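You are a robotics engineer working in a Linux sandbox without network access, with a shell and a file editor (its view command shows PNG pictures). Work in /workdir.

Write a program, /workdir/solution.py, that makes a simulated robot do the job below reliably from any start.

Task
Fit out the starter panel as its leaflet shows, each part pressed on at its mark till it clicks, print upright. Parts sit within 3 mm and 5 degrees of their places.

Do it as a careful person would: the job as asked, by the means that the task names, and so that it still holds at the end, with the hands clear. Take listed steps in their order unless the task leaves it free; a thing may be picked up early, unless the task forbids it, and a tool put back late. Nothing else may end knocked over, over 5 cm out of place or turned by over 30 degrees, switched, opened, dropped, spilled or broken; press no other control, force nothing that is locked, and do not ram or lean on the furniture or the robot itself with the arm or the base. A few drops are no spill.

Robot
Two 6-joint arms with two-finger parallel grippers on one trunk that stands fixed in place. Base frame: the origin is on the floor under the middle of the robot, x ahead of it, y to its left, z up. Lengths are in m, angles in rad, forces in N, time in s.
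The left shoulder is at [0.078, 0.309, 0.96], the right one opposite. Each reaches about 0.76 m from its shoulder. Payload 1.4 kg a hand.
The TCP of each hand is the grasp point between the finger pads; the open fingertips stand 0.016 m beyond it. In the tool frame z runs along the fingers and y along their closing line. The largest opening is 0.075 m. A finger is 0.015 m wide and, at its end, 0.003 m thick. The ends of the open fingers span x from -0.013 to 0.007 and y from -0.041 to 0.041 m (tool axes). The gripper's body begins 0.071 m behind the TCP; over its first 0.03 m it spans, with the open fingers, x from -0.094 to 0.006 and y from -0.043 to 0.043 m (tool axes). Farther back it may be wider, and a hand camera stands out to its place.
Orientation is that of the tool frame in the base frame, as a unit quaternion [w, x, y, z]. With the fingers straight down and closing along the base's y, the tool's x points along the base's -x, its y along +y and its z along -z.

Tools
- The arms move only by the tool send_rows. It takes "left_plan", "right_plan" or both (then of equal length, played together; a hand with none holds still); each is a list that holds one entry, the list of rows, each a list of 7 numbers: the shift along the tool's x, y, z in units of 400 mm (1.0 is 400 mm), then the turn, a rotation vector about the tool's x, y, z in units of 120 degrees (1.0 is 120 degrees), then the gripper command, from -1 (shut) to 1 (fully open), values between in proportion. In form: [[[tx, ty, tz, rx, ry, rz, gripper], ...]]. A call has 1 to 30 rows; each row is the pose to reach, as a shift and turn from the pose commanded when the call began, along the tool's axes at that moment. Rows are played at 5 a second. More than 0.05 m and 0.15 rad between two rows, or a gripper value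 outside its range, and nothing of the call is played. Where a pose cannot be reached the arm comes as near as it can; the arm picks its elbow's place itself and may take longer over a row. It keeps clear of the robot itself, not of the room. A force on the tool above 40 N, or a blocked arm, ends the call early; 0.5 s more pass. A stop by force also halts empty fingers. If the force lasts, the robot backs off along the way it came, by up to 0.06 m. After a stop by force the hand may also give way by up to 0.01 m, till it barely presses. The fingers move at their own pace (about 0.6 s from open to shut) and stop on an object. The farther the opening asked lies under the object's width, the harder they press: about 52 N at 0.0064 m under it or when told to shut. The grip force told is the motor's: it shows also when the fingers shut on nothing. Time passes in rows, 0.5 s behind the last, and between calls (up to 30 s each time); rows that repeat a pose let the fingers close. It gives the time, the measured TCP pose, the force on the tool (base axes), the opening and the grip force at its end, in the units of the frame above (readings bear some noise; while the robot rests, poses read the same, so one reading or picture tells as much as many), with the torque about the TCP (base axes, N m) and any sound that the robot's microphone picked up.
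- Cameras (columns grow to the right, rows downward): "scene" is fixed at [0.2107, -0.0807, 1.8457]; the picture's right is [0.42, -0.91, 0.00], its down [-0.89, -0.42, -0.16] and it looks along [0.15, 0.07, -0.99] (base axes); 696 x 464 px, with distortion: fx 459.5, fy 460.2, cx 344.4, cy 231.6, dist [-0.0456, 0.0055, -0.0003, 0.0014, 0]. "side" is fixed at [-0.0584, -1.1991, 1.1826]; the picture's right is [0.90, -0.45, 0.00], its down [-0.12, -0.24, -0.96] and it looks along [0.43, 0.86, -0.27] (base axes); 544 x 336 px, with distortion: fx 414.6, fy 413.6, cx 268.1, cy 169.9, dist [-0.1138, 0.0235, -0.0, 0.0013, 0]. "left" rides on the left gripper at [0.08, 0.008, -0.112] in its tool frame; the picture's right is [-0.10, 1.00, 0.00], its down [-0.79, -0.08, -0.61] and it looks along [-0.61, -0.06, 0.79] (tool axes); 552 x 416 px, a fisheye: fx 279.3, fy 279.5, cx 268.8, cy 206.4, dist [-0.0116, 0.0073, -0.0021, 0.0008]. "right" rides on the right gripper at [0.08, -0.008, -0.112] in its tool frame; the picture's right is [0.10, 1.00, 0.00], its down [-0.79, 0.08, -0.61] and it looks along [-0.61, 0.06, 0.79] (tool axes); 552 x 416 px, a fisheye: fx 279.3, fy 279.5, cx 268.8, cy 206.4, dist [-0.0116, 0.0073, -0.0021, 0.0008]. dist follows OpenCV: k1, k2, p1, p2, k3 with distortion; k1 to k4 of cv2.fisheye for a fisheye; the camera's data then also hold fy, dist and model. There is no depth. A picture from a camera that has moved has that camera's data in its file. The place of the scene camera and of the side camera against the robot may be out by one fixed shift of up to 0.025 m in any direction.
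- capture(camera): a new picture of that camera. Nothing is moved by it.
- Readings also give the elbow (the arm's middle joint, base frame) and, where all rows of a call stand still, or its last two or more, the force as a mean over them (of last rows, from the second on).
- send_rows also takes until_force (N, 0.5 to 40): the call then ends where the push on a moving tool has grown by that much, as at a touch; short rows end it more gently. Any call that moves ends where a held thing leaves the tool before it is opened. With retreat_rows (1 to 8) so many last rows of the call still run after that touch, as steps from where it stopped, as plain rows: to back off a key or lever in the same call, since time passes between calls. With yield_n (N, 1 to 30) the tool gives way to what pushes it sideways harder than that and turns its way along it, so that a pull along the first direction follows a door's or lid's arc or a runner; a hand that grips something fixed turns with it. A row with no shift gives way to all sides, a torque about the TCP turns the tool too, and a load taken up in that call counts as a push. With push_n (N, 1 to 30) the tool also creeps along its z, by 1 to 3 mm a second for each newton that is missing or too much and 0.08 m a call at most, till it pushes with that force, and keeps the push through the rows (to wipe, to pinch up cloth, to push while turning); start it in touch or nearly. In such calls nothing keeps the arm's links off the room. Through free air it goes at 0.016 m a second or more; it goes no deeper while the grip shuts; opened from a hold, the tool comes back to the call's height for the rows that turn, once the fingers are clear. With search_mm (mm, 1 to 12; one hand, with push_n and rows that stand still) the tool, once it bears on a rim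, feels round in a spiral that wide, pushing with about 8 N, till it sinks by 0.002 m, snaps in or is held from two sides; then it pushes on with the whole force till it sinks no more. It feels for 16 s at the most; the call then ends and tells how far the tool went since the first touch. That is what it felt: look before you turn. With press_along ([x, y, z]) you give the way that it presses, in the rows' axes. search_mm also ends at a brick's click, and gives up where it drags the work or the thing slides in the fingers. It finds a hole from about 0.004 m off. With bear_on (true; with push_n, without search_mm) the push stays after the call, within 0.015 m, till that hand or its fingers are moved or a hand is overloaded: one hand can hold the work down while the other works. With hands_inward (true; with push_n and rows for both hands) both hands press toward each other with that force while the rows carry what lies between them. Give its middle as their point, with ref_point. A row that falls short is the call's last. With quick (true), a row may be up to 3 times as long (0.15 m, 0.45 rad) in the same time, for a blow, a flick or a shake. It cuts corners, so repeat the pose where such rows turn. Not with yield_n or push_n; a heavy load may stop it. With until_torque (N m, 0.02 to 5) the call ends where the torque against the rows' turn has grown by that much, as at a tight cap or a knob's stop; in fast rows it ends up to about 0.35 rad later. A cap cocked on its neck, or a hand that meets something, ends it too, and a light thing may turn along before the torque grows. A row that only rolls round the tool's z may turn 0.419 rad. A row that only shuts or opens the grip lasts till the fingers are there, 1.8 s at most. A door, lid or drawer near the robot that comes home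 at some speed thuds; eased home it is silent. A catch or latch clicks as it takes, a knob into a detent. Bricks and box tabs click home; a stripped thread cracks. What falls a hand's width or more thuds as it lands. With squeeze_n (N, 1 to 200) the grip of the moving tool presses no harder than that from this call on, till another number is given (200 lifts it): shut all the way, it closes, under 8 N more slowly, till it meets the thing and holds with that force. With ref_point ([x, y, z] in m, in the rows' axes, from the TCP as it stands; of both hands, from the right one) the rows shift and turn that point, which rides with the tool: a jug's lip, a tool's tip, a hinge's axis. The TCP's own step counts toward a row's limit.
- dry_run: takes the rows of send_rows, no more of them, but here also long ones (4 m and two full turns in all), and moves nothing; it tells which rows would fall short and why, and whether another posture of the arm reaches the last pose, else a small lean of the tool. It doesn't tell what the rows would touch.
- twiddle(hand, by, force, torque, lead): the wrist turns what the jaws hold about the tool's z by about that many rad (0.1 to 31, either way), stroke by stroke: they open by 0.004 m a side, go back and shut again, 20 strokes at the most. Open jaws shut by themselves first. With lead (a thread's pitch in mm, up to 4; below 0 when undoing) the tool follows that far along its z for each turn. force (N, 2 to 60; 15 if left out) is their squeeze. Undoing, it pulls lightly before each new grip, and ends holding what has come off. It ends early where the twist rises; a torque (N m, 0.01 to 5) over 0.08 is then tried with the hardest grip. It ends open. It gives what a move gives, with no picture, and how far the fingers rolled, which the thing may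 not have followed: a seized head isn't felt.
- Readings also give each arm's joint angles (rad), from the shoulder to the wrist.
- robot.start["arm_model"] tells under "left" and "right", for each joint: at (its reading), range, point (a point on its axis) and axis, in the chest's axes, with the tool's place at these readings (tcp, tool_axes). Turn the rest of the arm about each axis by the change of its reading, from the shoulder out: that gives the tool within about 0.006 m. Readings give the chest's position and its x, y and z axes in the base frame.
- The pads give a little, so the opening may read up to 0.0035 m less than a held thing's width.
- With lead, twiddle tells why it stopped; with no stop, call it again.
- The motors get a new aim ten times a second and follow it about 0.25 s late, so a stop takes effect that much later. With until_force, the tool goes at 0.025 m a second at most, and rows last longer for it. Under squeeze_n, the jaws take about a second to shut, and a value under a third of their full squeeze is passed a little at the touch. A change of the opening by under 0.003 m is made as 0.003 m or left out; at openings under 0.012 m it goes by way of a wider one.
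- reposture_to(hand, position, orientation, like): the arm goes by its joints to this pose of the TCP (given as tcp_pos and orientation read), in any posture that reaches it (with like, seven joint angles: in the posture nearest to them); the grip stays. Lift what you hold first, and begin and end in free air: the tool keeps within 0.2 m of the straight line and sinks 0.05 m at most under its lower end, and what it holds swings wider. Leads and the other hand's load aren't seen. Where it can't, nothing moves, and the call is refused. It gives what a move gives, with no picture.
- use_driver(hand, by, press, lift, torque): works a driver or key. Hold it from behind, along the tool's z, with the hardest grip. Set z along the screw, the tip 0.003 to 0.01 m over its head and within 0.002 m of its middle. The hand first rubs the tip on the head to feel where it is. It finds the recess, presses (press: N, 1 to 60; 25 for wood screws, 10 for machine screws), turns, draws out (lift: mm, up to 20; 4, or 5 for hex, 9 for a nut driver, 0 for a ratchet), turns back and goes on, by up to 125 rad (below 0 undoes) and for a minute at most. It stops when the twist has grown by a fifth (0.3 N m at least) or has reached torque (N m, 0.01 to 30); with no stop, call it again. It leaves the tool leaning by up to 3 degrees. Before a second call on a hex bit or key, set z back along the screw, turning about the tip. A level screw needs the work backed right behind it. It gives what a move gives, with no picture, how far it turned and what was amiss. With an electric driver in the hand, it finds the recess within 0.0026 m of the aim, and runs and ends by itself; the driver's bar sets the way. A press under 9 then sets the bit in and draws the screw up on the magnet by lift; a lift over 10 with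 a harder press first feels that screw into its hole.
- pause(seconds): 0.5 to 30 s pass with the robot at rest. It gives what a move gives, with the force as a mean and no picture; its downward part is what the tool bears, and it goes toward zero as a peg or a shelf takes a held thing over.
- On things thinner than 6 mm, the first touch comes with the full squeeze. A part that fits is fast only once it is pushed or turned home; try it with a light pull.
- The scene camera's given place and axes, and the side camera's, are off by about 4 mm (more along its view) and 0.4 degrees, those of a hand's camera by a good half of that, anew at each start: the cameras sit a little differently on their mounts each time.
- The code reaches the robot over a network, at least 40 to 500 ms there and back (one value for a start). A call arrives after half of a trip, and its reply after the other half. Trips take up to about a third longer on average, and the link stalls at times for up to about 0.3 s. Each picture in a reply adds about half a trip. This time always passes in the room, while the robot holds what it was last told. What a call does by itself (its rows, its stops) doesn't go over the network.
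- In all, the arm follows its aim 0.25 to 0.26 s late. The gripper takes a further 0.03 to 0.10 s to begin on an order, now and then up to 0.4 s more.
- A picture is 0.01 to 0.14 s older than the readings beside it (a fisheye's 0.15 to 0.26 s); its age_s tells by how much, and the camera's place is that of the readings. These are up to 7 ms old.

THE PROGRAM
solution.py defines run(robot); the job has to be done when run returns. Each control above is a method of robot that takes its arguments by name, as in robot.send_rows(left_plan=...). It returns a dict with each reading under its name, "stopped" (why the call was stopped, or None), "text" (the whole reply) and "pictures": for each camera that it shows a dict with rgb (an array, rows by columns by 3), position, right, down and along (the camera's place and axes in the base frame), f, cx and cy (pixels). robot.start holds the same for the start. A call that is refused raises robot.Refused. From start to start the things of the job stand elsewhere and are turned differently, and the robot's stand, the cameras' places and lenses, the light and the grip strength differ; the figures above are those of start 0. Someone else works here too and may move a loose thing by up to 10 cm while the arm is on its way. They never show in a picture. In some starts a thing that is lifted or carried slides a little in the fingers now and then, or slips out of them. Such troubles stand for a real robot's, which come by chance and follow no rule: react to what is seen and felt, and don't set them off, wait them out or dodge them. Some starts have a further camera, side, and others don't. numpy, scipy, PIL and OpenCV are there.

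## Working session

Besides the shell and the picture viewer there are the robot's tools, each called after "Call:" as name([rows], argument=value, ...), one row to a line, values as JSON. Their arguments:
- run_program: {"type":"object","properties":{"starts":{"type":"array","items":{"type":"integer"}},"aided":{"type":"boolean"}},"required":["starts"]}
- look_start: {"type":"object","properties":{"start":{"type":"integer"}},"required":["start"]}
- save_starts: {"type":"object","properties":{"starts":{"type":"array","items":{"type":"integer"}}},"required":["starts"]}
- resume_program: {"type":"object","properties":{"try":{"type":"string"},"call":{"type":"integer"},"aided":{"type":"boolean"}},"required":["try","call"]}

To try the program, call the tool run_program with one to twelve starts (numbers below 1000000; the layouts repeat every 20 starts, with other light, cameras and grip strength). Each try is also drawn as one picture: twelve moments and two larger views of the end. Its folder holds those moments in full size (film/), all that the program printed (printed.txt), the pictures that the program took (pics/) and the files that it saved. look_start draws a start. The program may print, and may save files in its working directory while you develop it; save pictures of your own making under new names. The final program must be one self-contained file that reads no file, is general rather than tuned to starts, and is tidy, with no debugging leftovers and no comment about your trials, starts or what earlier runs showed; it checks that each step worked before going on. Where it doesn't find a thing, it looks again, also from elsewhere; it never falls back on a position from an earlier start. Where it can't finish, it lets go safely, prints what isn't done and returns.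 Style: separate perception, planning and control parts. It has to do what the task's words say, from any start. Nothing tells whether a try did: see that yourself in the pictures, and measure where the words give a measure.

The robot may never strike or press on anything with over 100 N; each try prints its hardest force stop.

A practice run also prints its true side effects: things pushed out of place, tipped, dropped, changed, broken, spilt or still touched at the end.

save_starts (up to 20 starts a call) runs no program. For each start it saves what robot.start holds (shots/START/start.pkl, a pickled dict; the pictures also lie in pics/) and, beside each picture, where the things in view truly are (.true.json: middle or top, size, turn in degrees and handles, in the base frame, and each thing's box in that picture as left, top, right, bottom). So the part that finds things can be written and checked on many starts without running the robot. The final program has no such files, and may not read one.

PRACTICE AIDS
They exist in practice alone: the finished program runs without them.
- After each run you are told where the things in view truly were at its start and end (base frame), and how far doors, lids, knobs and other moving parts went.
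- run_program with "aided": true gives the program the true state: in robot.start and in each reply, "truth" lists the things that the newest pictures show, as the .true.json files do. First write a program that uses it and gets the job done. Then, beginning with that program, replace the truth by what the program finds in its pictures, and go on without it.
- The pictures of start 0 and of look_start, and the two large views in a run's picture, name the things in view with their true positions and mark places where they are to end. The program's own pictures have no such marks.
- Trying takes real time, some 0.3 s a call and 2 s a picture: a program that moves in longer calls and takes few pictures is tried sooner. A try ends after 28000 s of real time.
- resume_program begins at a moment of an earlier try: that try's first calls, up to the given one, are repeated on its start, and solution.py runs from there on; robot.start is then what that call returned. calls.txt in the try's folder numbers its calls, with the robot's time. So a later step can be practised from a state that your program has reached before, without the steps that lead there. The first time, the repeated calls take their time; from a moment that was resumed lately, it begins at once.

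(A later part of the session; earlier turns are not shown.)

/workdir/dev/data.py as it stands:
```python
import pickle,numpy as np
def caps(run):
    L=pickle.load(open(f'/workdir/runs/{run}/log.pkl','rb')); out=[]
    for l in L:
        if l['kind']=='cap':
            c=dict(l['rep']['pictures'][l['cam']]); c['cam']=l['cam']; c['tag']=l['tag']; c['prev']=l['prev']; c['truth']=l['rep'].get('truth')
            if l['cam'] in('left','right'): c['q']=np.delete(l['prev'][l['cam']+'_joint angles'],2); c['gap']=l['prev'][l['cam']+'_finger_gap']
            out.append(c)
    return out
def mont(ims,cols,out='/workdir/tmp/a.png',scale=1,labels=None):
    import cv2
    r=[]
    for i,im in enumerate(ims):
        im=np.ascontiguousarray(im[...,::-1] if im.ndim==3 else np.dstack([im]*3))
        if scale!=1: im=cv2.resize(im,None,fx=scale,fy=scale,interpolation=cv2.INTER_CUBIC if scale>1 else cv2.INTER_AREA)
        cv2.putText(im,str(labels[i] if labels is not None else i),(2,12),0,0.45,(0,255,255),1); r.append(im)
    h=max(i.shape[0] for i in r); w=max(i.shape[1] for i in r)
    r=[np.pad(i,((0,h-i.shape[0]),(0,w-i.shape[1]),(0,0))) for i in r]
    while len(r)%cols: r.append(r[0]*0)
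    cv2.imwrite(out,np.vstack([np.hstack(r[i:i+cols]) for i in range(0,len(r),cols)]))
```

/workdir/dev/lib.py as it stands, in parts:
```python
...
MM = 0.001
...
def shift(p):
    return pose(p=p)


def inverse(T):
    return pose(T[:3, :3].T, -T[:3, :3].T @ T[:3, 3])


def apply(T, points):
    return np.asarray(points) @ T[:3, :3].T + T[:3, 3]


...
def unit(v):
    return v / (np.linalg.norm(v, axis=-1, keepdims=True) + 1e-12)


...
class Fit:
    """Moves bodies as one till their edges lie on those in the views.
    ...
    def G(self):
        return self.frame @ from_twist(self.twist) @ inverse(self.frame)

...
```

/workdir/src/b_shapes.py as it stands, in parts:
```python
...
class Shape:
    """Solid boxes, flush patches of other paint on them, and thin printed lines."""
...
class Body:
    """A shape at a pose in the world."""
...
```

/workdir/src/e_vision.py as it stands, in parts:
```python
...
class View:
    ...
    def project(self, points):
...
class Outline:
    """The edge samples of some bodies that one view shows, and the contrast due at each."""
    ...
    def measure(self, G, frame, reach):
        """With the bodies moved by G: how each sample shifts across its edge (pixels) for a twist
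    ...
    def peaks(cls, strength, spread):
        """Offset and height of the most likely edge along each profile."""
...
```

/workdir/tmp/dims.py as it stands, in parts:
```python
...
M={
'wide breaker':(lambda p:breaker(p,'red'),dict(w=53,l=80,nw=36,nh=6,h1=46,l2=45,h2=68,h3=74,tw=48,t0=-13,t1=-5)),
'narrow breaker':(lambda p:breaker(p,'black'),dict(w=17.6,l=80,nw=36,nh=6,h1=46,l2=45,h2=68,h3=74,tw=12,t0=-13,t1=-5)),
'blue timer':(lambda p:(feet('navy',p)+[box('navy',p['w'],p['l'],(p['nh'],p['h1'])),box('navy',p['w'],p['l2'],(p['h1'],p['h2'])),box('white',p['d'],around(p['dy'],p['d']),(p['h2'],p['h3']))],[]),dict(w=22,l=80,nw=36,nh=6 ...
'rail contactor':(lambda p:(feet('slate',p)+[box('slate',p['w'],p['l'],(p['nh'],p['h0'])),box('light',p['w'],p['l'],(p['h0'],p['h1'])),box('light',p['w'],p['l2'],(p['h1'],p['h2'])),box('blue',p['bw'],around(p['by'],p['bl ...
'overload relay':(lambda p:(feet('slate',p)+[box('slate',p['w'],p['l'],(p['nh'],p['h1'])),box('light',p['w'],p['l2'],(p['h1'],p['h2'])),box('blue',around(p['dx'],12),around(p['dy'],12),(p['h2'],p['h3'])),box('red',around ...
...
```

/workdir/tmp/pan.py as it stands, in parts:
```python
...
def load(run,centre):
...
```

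View /workdir/tmp/a.png

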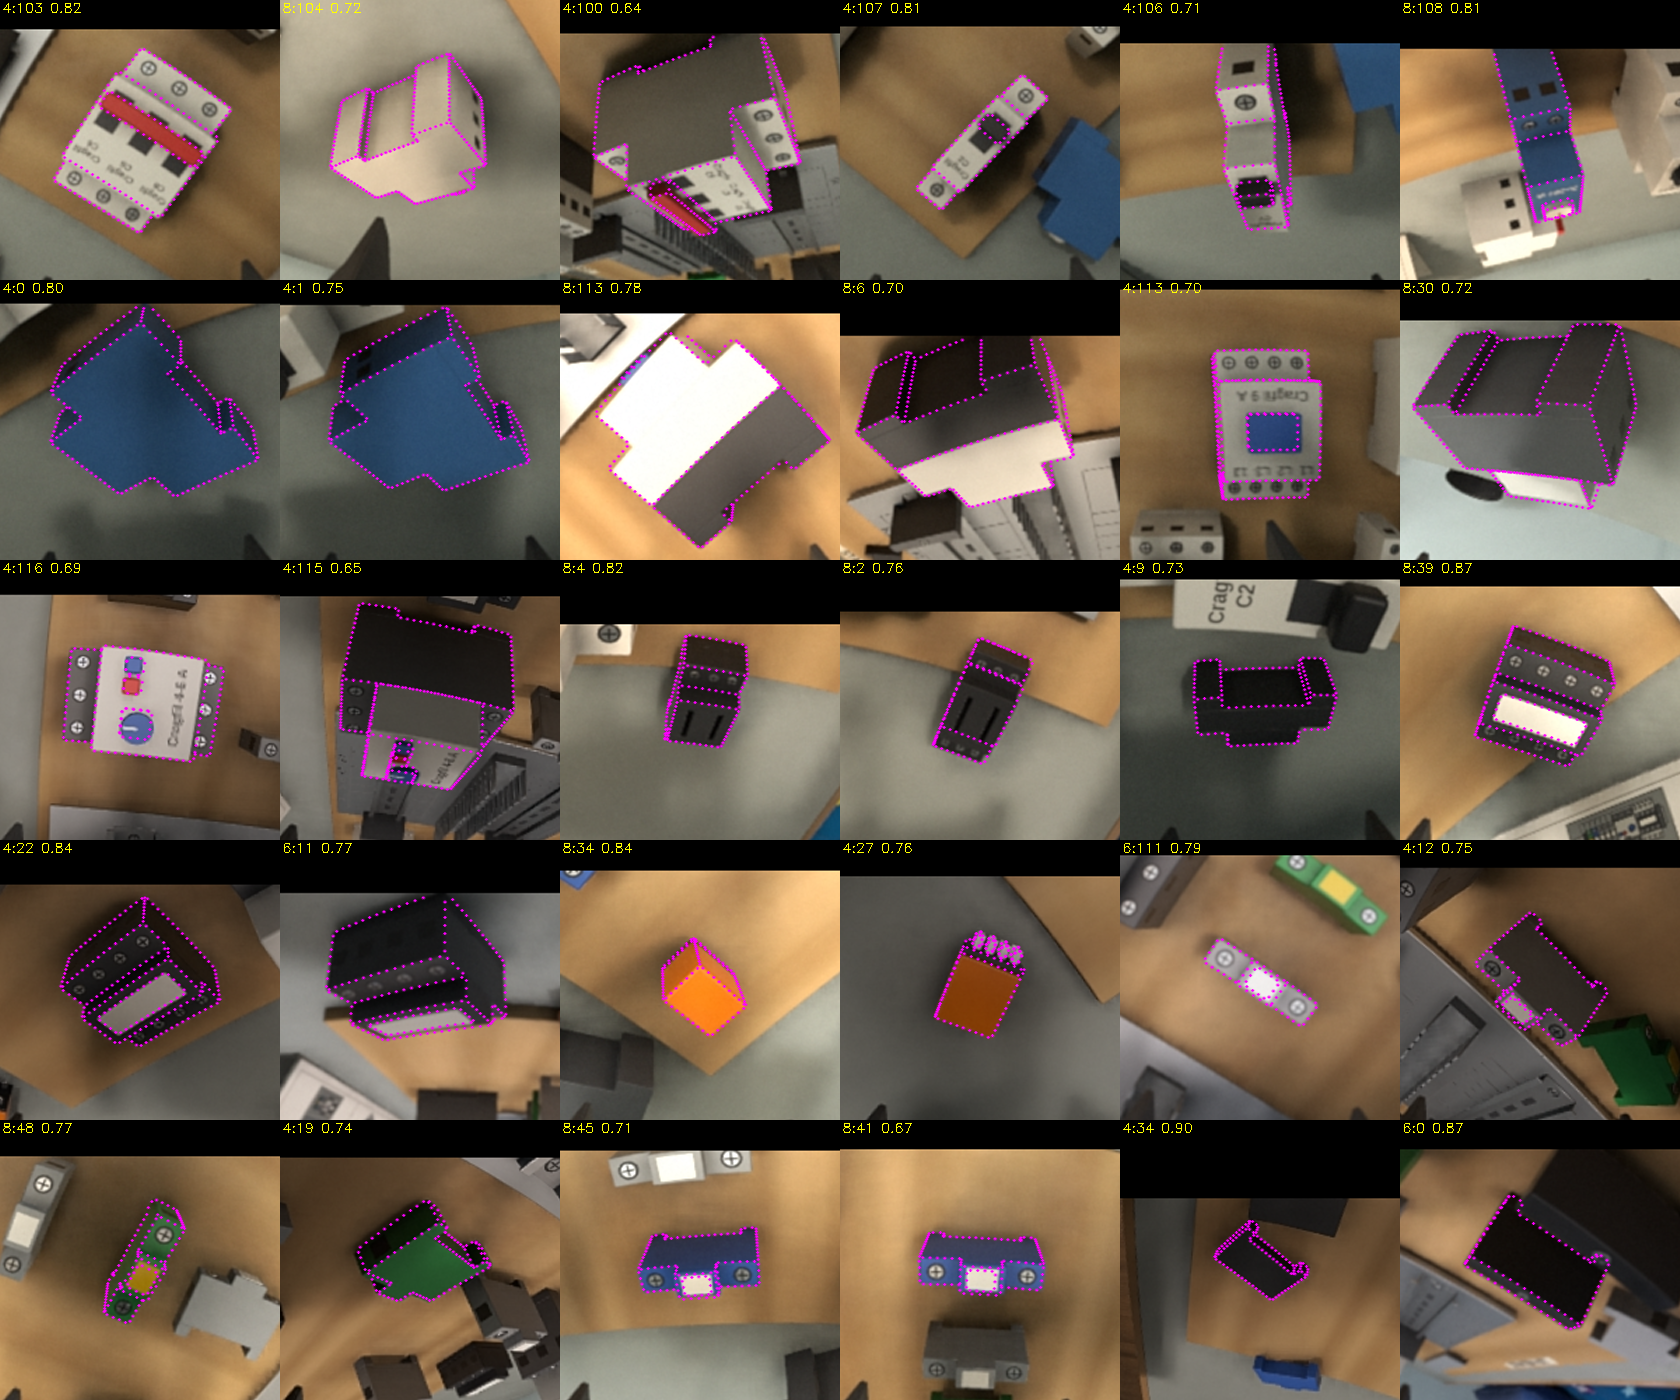

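```bash
cd /workdir; export OPENBLAS_NUM_THREADS=1; cat > tmp/dims3.py <<'E'
from dims import *
from data import *
def derivs(fn,p,names,sh,P,D):
    out=[]
    on=[((P>lo-2e-5)&(P<hi+2e-5)).all(1) for lo,hi in zip(sh.lo,sh.hi)]
    for n in names:
        r=fn({**p,n:p[n]+1}); b=np.array([x[1] for x in list(r[0])+list(r[1])]); r0=fn(p); b0=np.array([x[1] for x in list(r0[0])+list(r0[1])])
        d=np.zeros_like(P)
        for i,s,k in zip(*np.nonzero(abs(b-b0)>1e-9)):
            m=on[i]&(abs(P[:,k]-b0[i,s,k])<3e-5); d[m,k]=b[i,s,k]-b0[i,s,k]
        if len(r)>2:
            l,l0=np.reshape(r[2],(-1,2,3))*MM,np.reshape(r0[2],(-1,2,3))*MM
            for a,a0 in zip(l,l0):
                m=((P>a0.min(0)-1e-6)&(P<a0.max(0)+1e-6)).all(1); d[m]=(a-a0).mean(0)
        out.append(d)
    return out
def bundle(fn,p,res,fixed,its=5,others=None):
    p=dict(p); names=[k for k in p if k not in fixed]; res=[list(r) for r in res]
    for it in range(its):
        sh=Shape(*fn(p),spacing=1.5*MM if len(fn(p))<3 else 3*MM); H=0;g=0;ms=[]
        for r in res:
            v=r[1]; b=Body(sh,r[2]); oth=r[4] if others is None else others(b)
            f=Fit([v],[b],oth,shift(b.middle),[.001,.001,.001,.01,.01,.01] if others else [.002,.002,.002,.03,.03,.03]); b.T=r[2]=f.G@b.T; r[3]=f.match; ms.append(f.match)
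            if f.match<.5: continue
            o=Outline(v,[b],r[4] if others is None else others(b)); J,S=o.measure(np.eye(4),b.T,4); off,ht=Outline.peaks(S,2.5 if it<3 else 1.2)
            w=o.weight*np.clip((ht-.15)/.3,0,1)/(1+(off/(2 if it<2 else .6))**2)
            P=apply(inverse(b.T),o.points)
            B=np.array([(d*J[:,:3]).sum(1) for d in derivs(fn,p,names,sh,P,None)]).T
            B=B-J@np.linalg.solve(J.T@(w[:,None]*J)+np.diag([1e4]*3+[1e2]*3),J.T@(w[:,None]*B))
            H=H+B.T@(w[:,None]*B); g=g+B.T@(w*off)
        for k,d in zip(names,np.linalg.solve(H+2*np.eye(len(names)),g)): p[k]=round(float(p[k]+d),2)
    return p,res,np.median(ms)
def face(v,T,axis,val,u,w,res=.25):
    a,b=np.meshgrid(np.arange(*u,res),np.arange(w[1],w[0],-res))
    P=np.stack({2:[a,b,a*0+val],1:[a,a*0+val,b],0:[a*0+val,a,b]}[axis],-1)*MM
    return cv2.remap(v.rgb,v.project(apply(T,P)).astype('f4'),None,cv2.INTER_CUBIC).clip(0,255).astype('u1')
def grid(im,x0,y1,res,step=5,big=10):
    h,w=im.shape[:2]; o=im.copy()
    for x in range(int(np.ceil(x0/step))*step,int(x0+w*res),step):
        u=int(round((x-x0)/res)); cv2.line(o,(u,0),(u,h),(255,0,0) if x==0 else (0,255,255) if x%big==0 else (255,255,0))
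    for y in range(int(y1//step)*step,int(y1-h*res),-step):
        v=int(round((y1-y)/res)); cv2.line(o,(0,v),(w,v),(255,0,0) if y==0 else (0,255,255) if y%big==0 else (255,255,0))
    return cv2.addWeighted(im,.7,o,.3,0)
if __name__=='__main__':
    OUT=pickle.load(open('tmp/dims.pkl','rb')); NEW={}; ims=[]
    for name,res in OUT.items():
        fn,p=M[name]; p,res,m=bundle(fn,p,res,['l']); print(name,round(m,2),p); NEW[name]=(p,res)
        if name in('orange relay','green terminal','grey terminal'): continue
        res=[r for r in res if r[3]>.6]
        eye=[unit(apply(inverse(r[2]),r[1].eye)-[0,0,.03]) for r in res]
        r=res[int(np.argmax([e[2] for e in eye]))]
        top=face(r[1],r[2],2,p.get('h2',p['h1']),(-30,30),(-42,42)); sho=face(r[1],r[2],2,p['h1'],(-30,30),(-42,42))
        m=abs(np.arange(42,-42,-.25))<p.get('l2',0)/2; sho[m]=top[m]
        i=int(np.argmax([abs(e[1]) for e in eye])); r=res[i]
        ims.append(np.vstack([grid(sho,-30,42,.25),grid(face(r[1],r[2],1,np.sign(eye[i][1])*p['l']/2,(-30,30),(0,60)),-30,60,.25)]))
    pickle.dump(NEW,open('tmp/dims3.pkl','wb')); mont(ims,5,scale=1.3)
E
time python3 tmp/dims3.py
```

```text
wide breaker 0.77 {'w': 52.79, 'l': 80, 'nw': 35.64, 'nh': 6.56, 'h1': 46.12, 'l2': 44.59, 'h2': 67.19, 'h3': 73.68, 'tw': 47.34, 't0': -14.59, 't1': -7.11}
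narrow breaker 0.76 {'w': 17.72, 'l': 80, 'nw': 35.7, 'nh': 6.43, 'h1': 46.06, 'l2': 44.48, 'h2': 67.35, 'h3': 74.23, 'tw': 12.49, 't0': -14.45, 't1': -6.94}
blue timer 0.78 {'w': 21.61, 'l': 80, 'nw': 36.0, 'nh': 6.62, 'h1': 46.09, 'l2': 44.73, 'h2': 67.14, 'h3': 70.54, 'd': 12.78, 'dy': 7.38}
rail contactor 0.81 {'w': 44.67, 'l': 76, 'nw': 36.16, 'nh': 6.66, 'h0': 29.86, 'h1': 53.91, 'l2': 45.85, 'h2': 74.03, 'h3': 78.82, 'bw': 23.05, 'bl': 17.02, 'by': 0.14}
overload relay 0.77 {'w': 44.79, 'l': 72, 'nw': 36.09, 'nh': 6.71, 'h1': 47.67, 'l2': 41.97, 'h2': 70.01, 'h3': 72.83, 'dx': -10.57, 'dy': 3.28, 'rx': 7.1, 'ry': 7.6, 'bx': 15.26}
relay socket 0.85 {'w': 26.82, 'l': 58, 'nw': 36.58, 'nh': 6.7, 'h1': 19.69, 'l2': 32.01, 'h2': 29.88}
black contact block 0.78 {'w': 43.92, 'l': 46, 'h1': 23.77, 'l2': 19.72, 'h2': 32.52, 'lw': 34.99, 'll': 12.69}
orange relay 0.7 {'w': 20.62, 'l': 27, 'w2': 20.44, 'l2': 26.76, 'h0': 6.32, 'h1': 9.93, 'px': 6.2, 'py': 5.69}
grey terminal 0.9 {'w': 11.76, 'l': 50, 'nw': 36.26, 'nh': 6.65, 'h1': 36.01, 'l2': 17.82, 'h2': 42.3, 'lw': 11.46, 'll': 12.36}
green terminal 0.84 {'w': 11.62, 'l': 50, 'nw': 36.31, 'nh': 6.63, 'h1': 35.84, 'l2': 17.77, 'h2': 42.37, 'lw': 9.78, 'll': 12.71}
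blue terminal 0.84 {'w': 11.29, 'l': 50, 'nw': 36.06, 'nh': 6.48, 'h1': 35.83, 'l2': 17.9, 'h2': 42.22, 'lw': 10.17, 'll': 12.59}
end stop 0.85 {'w': 9.44, 'l': 48, 'nw': 36.77, 'nh': 6.58, 'h1': 32.47}
real	0m25.448s
user	0m23.194s
sys	0m1.839s
```

View /workdir/tmp/a.png

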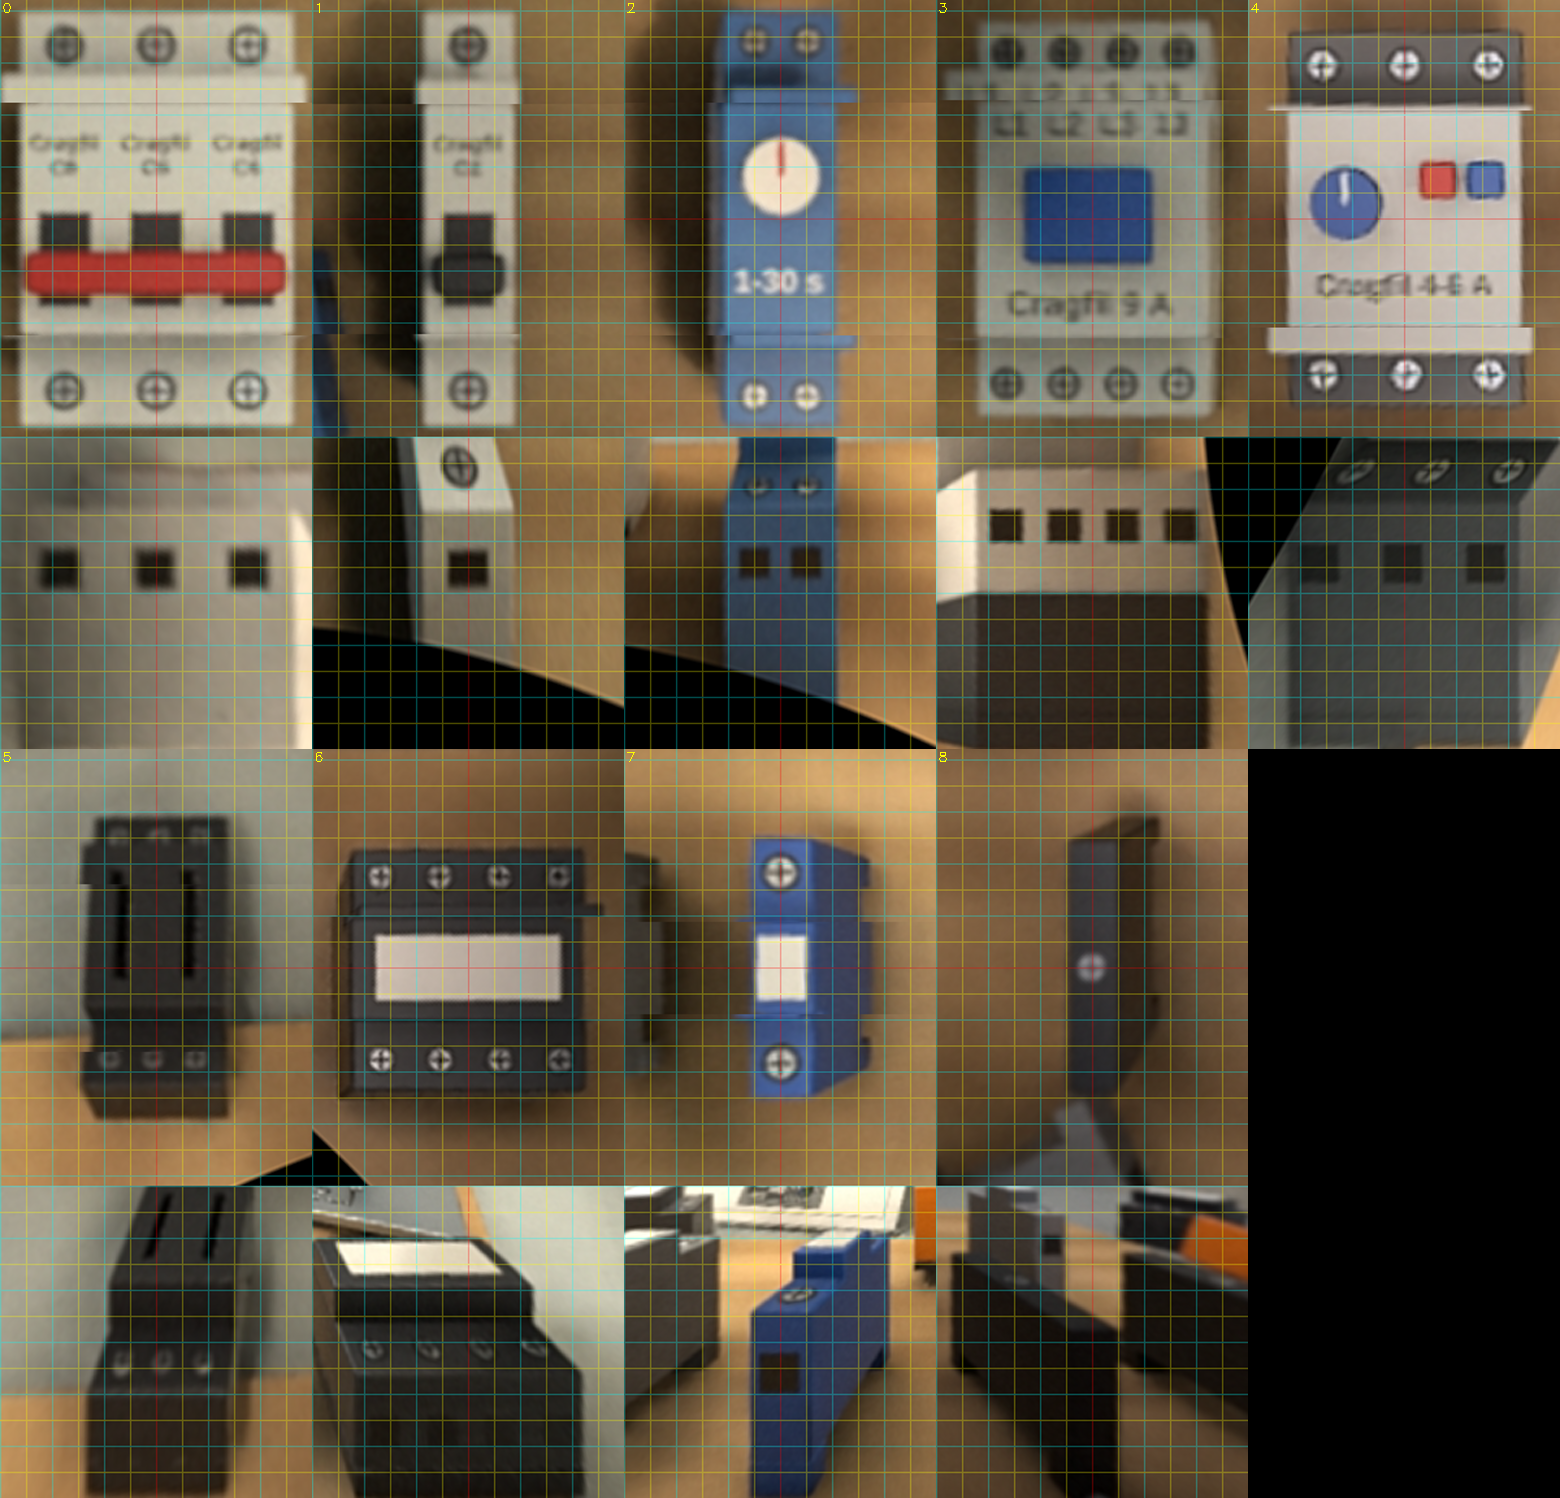

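```bash
cd /workdir && ls . dev src tmp runs && cat src/a_geometry.py src/b_shapes.py
```

```text
.:
dev
pics
runs
shots
solution.py
src
start0
tmp

dev:
base0.py
build.sh
data.py
e1.py
e2.py
e3.py
lib.py
mont.py

runs:
002_start0
003_start4
004_start13
004_start16
004_start4
005_start4
005_start6
005_start8
006_start4
006_start6
006_start8

src:
a_geometry.py
b_shapes.py
e_vision.py

tmp:
a.png
b.png
cal.py
dims.pkl
dims.py
dims2.py
dims3.pkl
dims3.py
kin.py
m0.png
m1.png
m2.png
m3.png
pan.pkl
pan.py
r1.py
top.txt
truth.py
v1.py
v2.py
import itertools

import cv2
import numpy as np
from scipy.spatial.transform import Rotation

MM = 0.001
HANDS = ("left", "right")
X, Y, Z = np.eye(3)


# =============================================================================
# Geometry.  Poses are 4 x 4 matrices; a twist is (shift, rotation vector).
# =============================================================================

def turn(rotvec):
    return cv2.Rodrigues(np.asarray(rotvec, float))[0]


def about(axis, degrees):
    return turn(np.asarray(axis) * np.radians(degrees))


def rotvec(R):
    return Rotation.from_matrix(R).as_rotvec()


def pose(R=np.eye(3), p=(0, 0, 0)):
    T = np.eye(4)
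    T[:3, :3], T[:3, 3] = R, p
    return T


def shift(p):
    return pose(p=p)


def inverse(T):
    return pose(T[:3, :3].T, -T[:3, :3].T @ T[:3, 3])


def apply(T, points):
    return np.asarray(points) @ T[:3, :3].T + T[:3, 3]


def from_twist(twist):
    return pose(turn(twist[3:]), twist[:3])


def to_twist(T):
    return np.r_[T[:3, 3], rotvec(T[:3, :3])]


def apart(A, B):
    """Distance (m) and angle (degrees) between two poses."""
    twist = to_twist(inverse(A) @ B)
    return np.linalg.norm(twist[:3]), np.degrees(np.linalg.norm(twist[3:]))


def unit(v):
    return v / (np.linalg.norm(v, axis=-1, keepdims=True) + 1e-12)


# =============================================================================
# Models.  Things are unions of coloured boxes, given in millimetres.
# =============================================================================

PAINTS = {
    "wood": (165, 121, 72), "table": (124, 124, 112), "steel": (160, 155, 152), "duct": (100, 100, 102),
    "white": (200, 188, 170), "light": (180, 172, 160), "grey": (135, 127, 120), "slate": (85, 82, 82),
    "black": (48, 45, 45), "ink": (35, 33, 32), "navy": (42, 88, 140), "blue": (42, 75, 150),
    "green": (48, 130, 55), "orange": (205, 100, 30), "red": (175, 45, 38), "yellow": (205, 175, 50),
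}
PAINT = {name: index for index, name in enumerate(PAINTS)}
PAINT_RGB = np.array(list(PAINTS.values()), float)
CORNER_SIGNS = np.array(list(itertools.product((0, 1), repeat=3)))


def box(paint, x, y, z):
    """A box from three spans; a single number is a width centred on zero."""
    spans = [(-s / 2, s / 2) if np.isscalar(s) else sorted(s) for s in (x, y, z)]
    return PAINT[paint], np.array(spans, float).T * MM


def around(middle, width):
    return middle - width / 2, middle + width / 2


class Shape:
    """Solid boxes, flush patches of other paint on them, and thin printed lines."""

    def __init__(self, solids, patches=(), lines=(), spacing=3 * MM):
        boxes = list(solids) + list(patches)
        self.solids = len(solids)
        self.paint = np.array([b[0] for b in boxes])
        proud = 2e-7 * np.arange(len(boxes))[:, None]
        self.lo = np.array([b[1][0] for b in boxes]) - proud
        self.hi = np.array([b[1][1] for b in boxes]) + proud
        self.low, self.high = self.lo.min(0), self.hi.max(0)
        self.middle, self.size = (self.low + self.high) / 2, self.high - self.low
        self.radius = np.linalg.norm(self.size) / 2
        self.corners = np.vstack([np.where(CORNER_SIGNS, hi, lo)
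                                  for lo, hi in zip(self.lo[:self.solids], self.hi[:self.solids])])
        self._sample_edges(lines, spacing)

    def paint_at(self, points):
        """The paint at each point, -1 in the air."""
        found = np.full(len(points), -1)
        for paint, lo, hi in zip(self.paint, self.lo, self.hi):
            found[((points > lo) & (points < hi)).all(1)] = paint
        return found

    def _sample_edges(self, lines, spacing):
        points, axes = [], []
        for (lo, hi), axis in itertools.product(zip(self.lo, self.hi), range(3)):
            count = int(round((hi[axis] - lo[axis]) / spacing))
            for signs in CORNER_SIGNS[CORNER_SIGNS[:, axis] == 0]:
                along = np.tile(np.where(signs, hi, lo), (count, 1))
                along[:, axis] += (np.arange(count) + 0.5) / max(count, 1) * (hi[axis] - lo[axis])
                points.append(along)
                axes += [axis] * count
        points, axes = np.vstack(points), np.array(axes)
        u, v = (0.1 * MM * np.eye(3)[(axes + k) % 3] for k in (1, 2))
        a, b, c, d = (self.paint_at(points + offset) for offset in (u + v, u - v, -u - v, v - u))
        exposed = np.min([a, b, c, d], 0) < 0
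        seam = ((a == b) & (c == d)) | ((a == d) & (b == c))
        keep = np.flatnonzero(exposed & ~seam)
        keep = keep[np.sort(np.unique((points[keep] / (0.3 * MM)).round(), axis=0, return_index=True)[1])]
        points, tangents = [points[keep]], [np.eye(3)[axes[keep]]]
        for start, end in np.reshape(lines, (-1, 2, 3)) * MM:
            count = int(round(np.linalg.norm(end - start) / spacing))
            points.append(start + (np.arange(count)[:, None] + 0.5) / count * (end - start))
            tangents.append(np.tile(unit(end - start), (count, 1)))
        self.edge_points, self.edge_tangents = np.vstack(points), np.vstack(tangents)
        self.edge_printed = np.arange(len(self.edge_points)) >= len(keep)

    def cast(self, origin, rays, solids_only=False):
        """First hit of each ray: its distance in ray lengths (inf for none) and the box."""
        count = self.solids if solids_only else len(self.lo)
        origin = np.broadcast_to(origin, rays.shape).astype(np.float32)
        slope = (1 / np.where(rays == 0, 1e-12, rays)).astype(np.float32)
        lo, hi = self.lo[:count].astype(np.float32), self.hi[:count].astype(np.float32)
        enter, leave = np.float32(0), np.float32(np.inf)
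        for k in range(3):
            a = (lo[:, k, None] - origin[:, k]) * slope[:, k]
            b = (hi[:, k, None] - origin[:, k]) * slope[:, k]
            enter, leave = np.maximum(enter, np.minimum(a, b)), np.minimum(leave, np.maximum(a, b))
        enter[enter >= leave] = np.inf
        return enter.min(0), enter.argmin(0)

    def distance(self, points):
        """Signed distance of points (any leading dimensions) from the solid."""
        nearest = np.inf
        x, y, z = np.moveaxis(points, -1, 0)
        for lo, hi in zip(self.lo[:self.solids], self.hi[:self.solids]):
            a, b, c = (np.abs(v - (p + q) / 2) - (q - p) / 2 for v, p, q in zip((x, y, z), lo, hi))
            outside = np.sqrt(np.maximum(a, 0) ** 2 + np.maximum(b, 0) ** 2 + np.maximum(c, 0) ** 2)
            nearest = np.minimum(nearest, outside + np.minimum(np.maximum(np.maximum(a, b), c), 0))
        return nearest


class Body:
    """A shape at a pose in the world."""

    def __init__(self, shape, T):
        self.shape, self.T = shape, T

    @property
    def middle(self):
        return apply(self.T, self.shape.middle)

    @property
    def corners(self):
        return apply(self.T, self.shape.corners)

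    def distance(self, points):
        return self.shape.distance(apply(inverse(self.T), points))


def cast(bodies, origin, rays, solids_only=False):
    """First hit of unit rays from one origin: distance, paint and index of the body (-1 for none)."""
    depth = np.full(len(rays), np.inf)
    paint, owner = np.full((2, len(rays)), -1)
    for index, body in enumerate(bodies):
        to_middle = body.middle - origin
        near = np.flatnonzero(to_middle @ to_middle - (rays @ to_middle) ** 2 < body.shape.radius ** 2)
        if len(near):
            hit, which = body.shape.cast(apply(inverse(body.T), origin), rays[near] @ body.T[:3, :3], solids_only)
            first = hit < depth[near]
            near = near[first]
            depth[near], paint[near], owner[near] = hit[first], body.shape.paint[which[first]], index
    return depth, paint, owner
```

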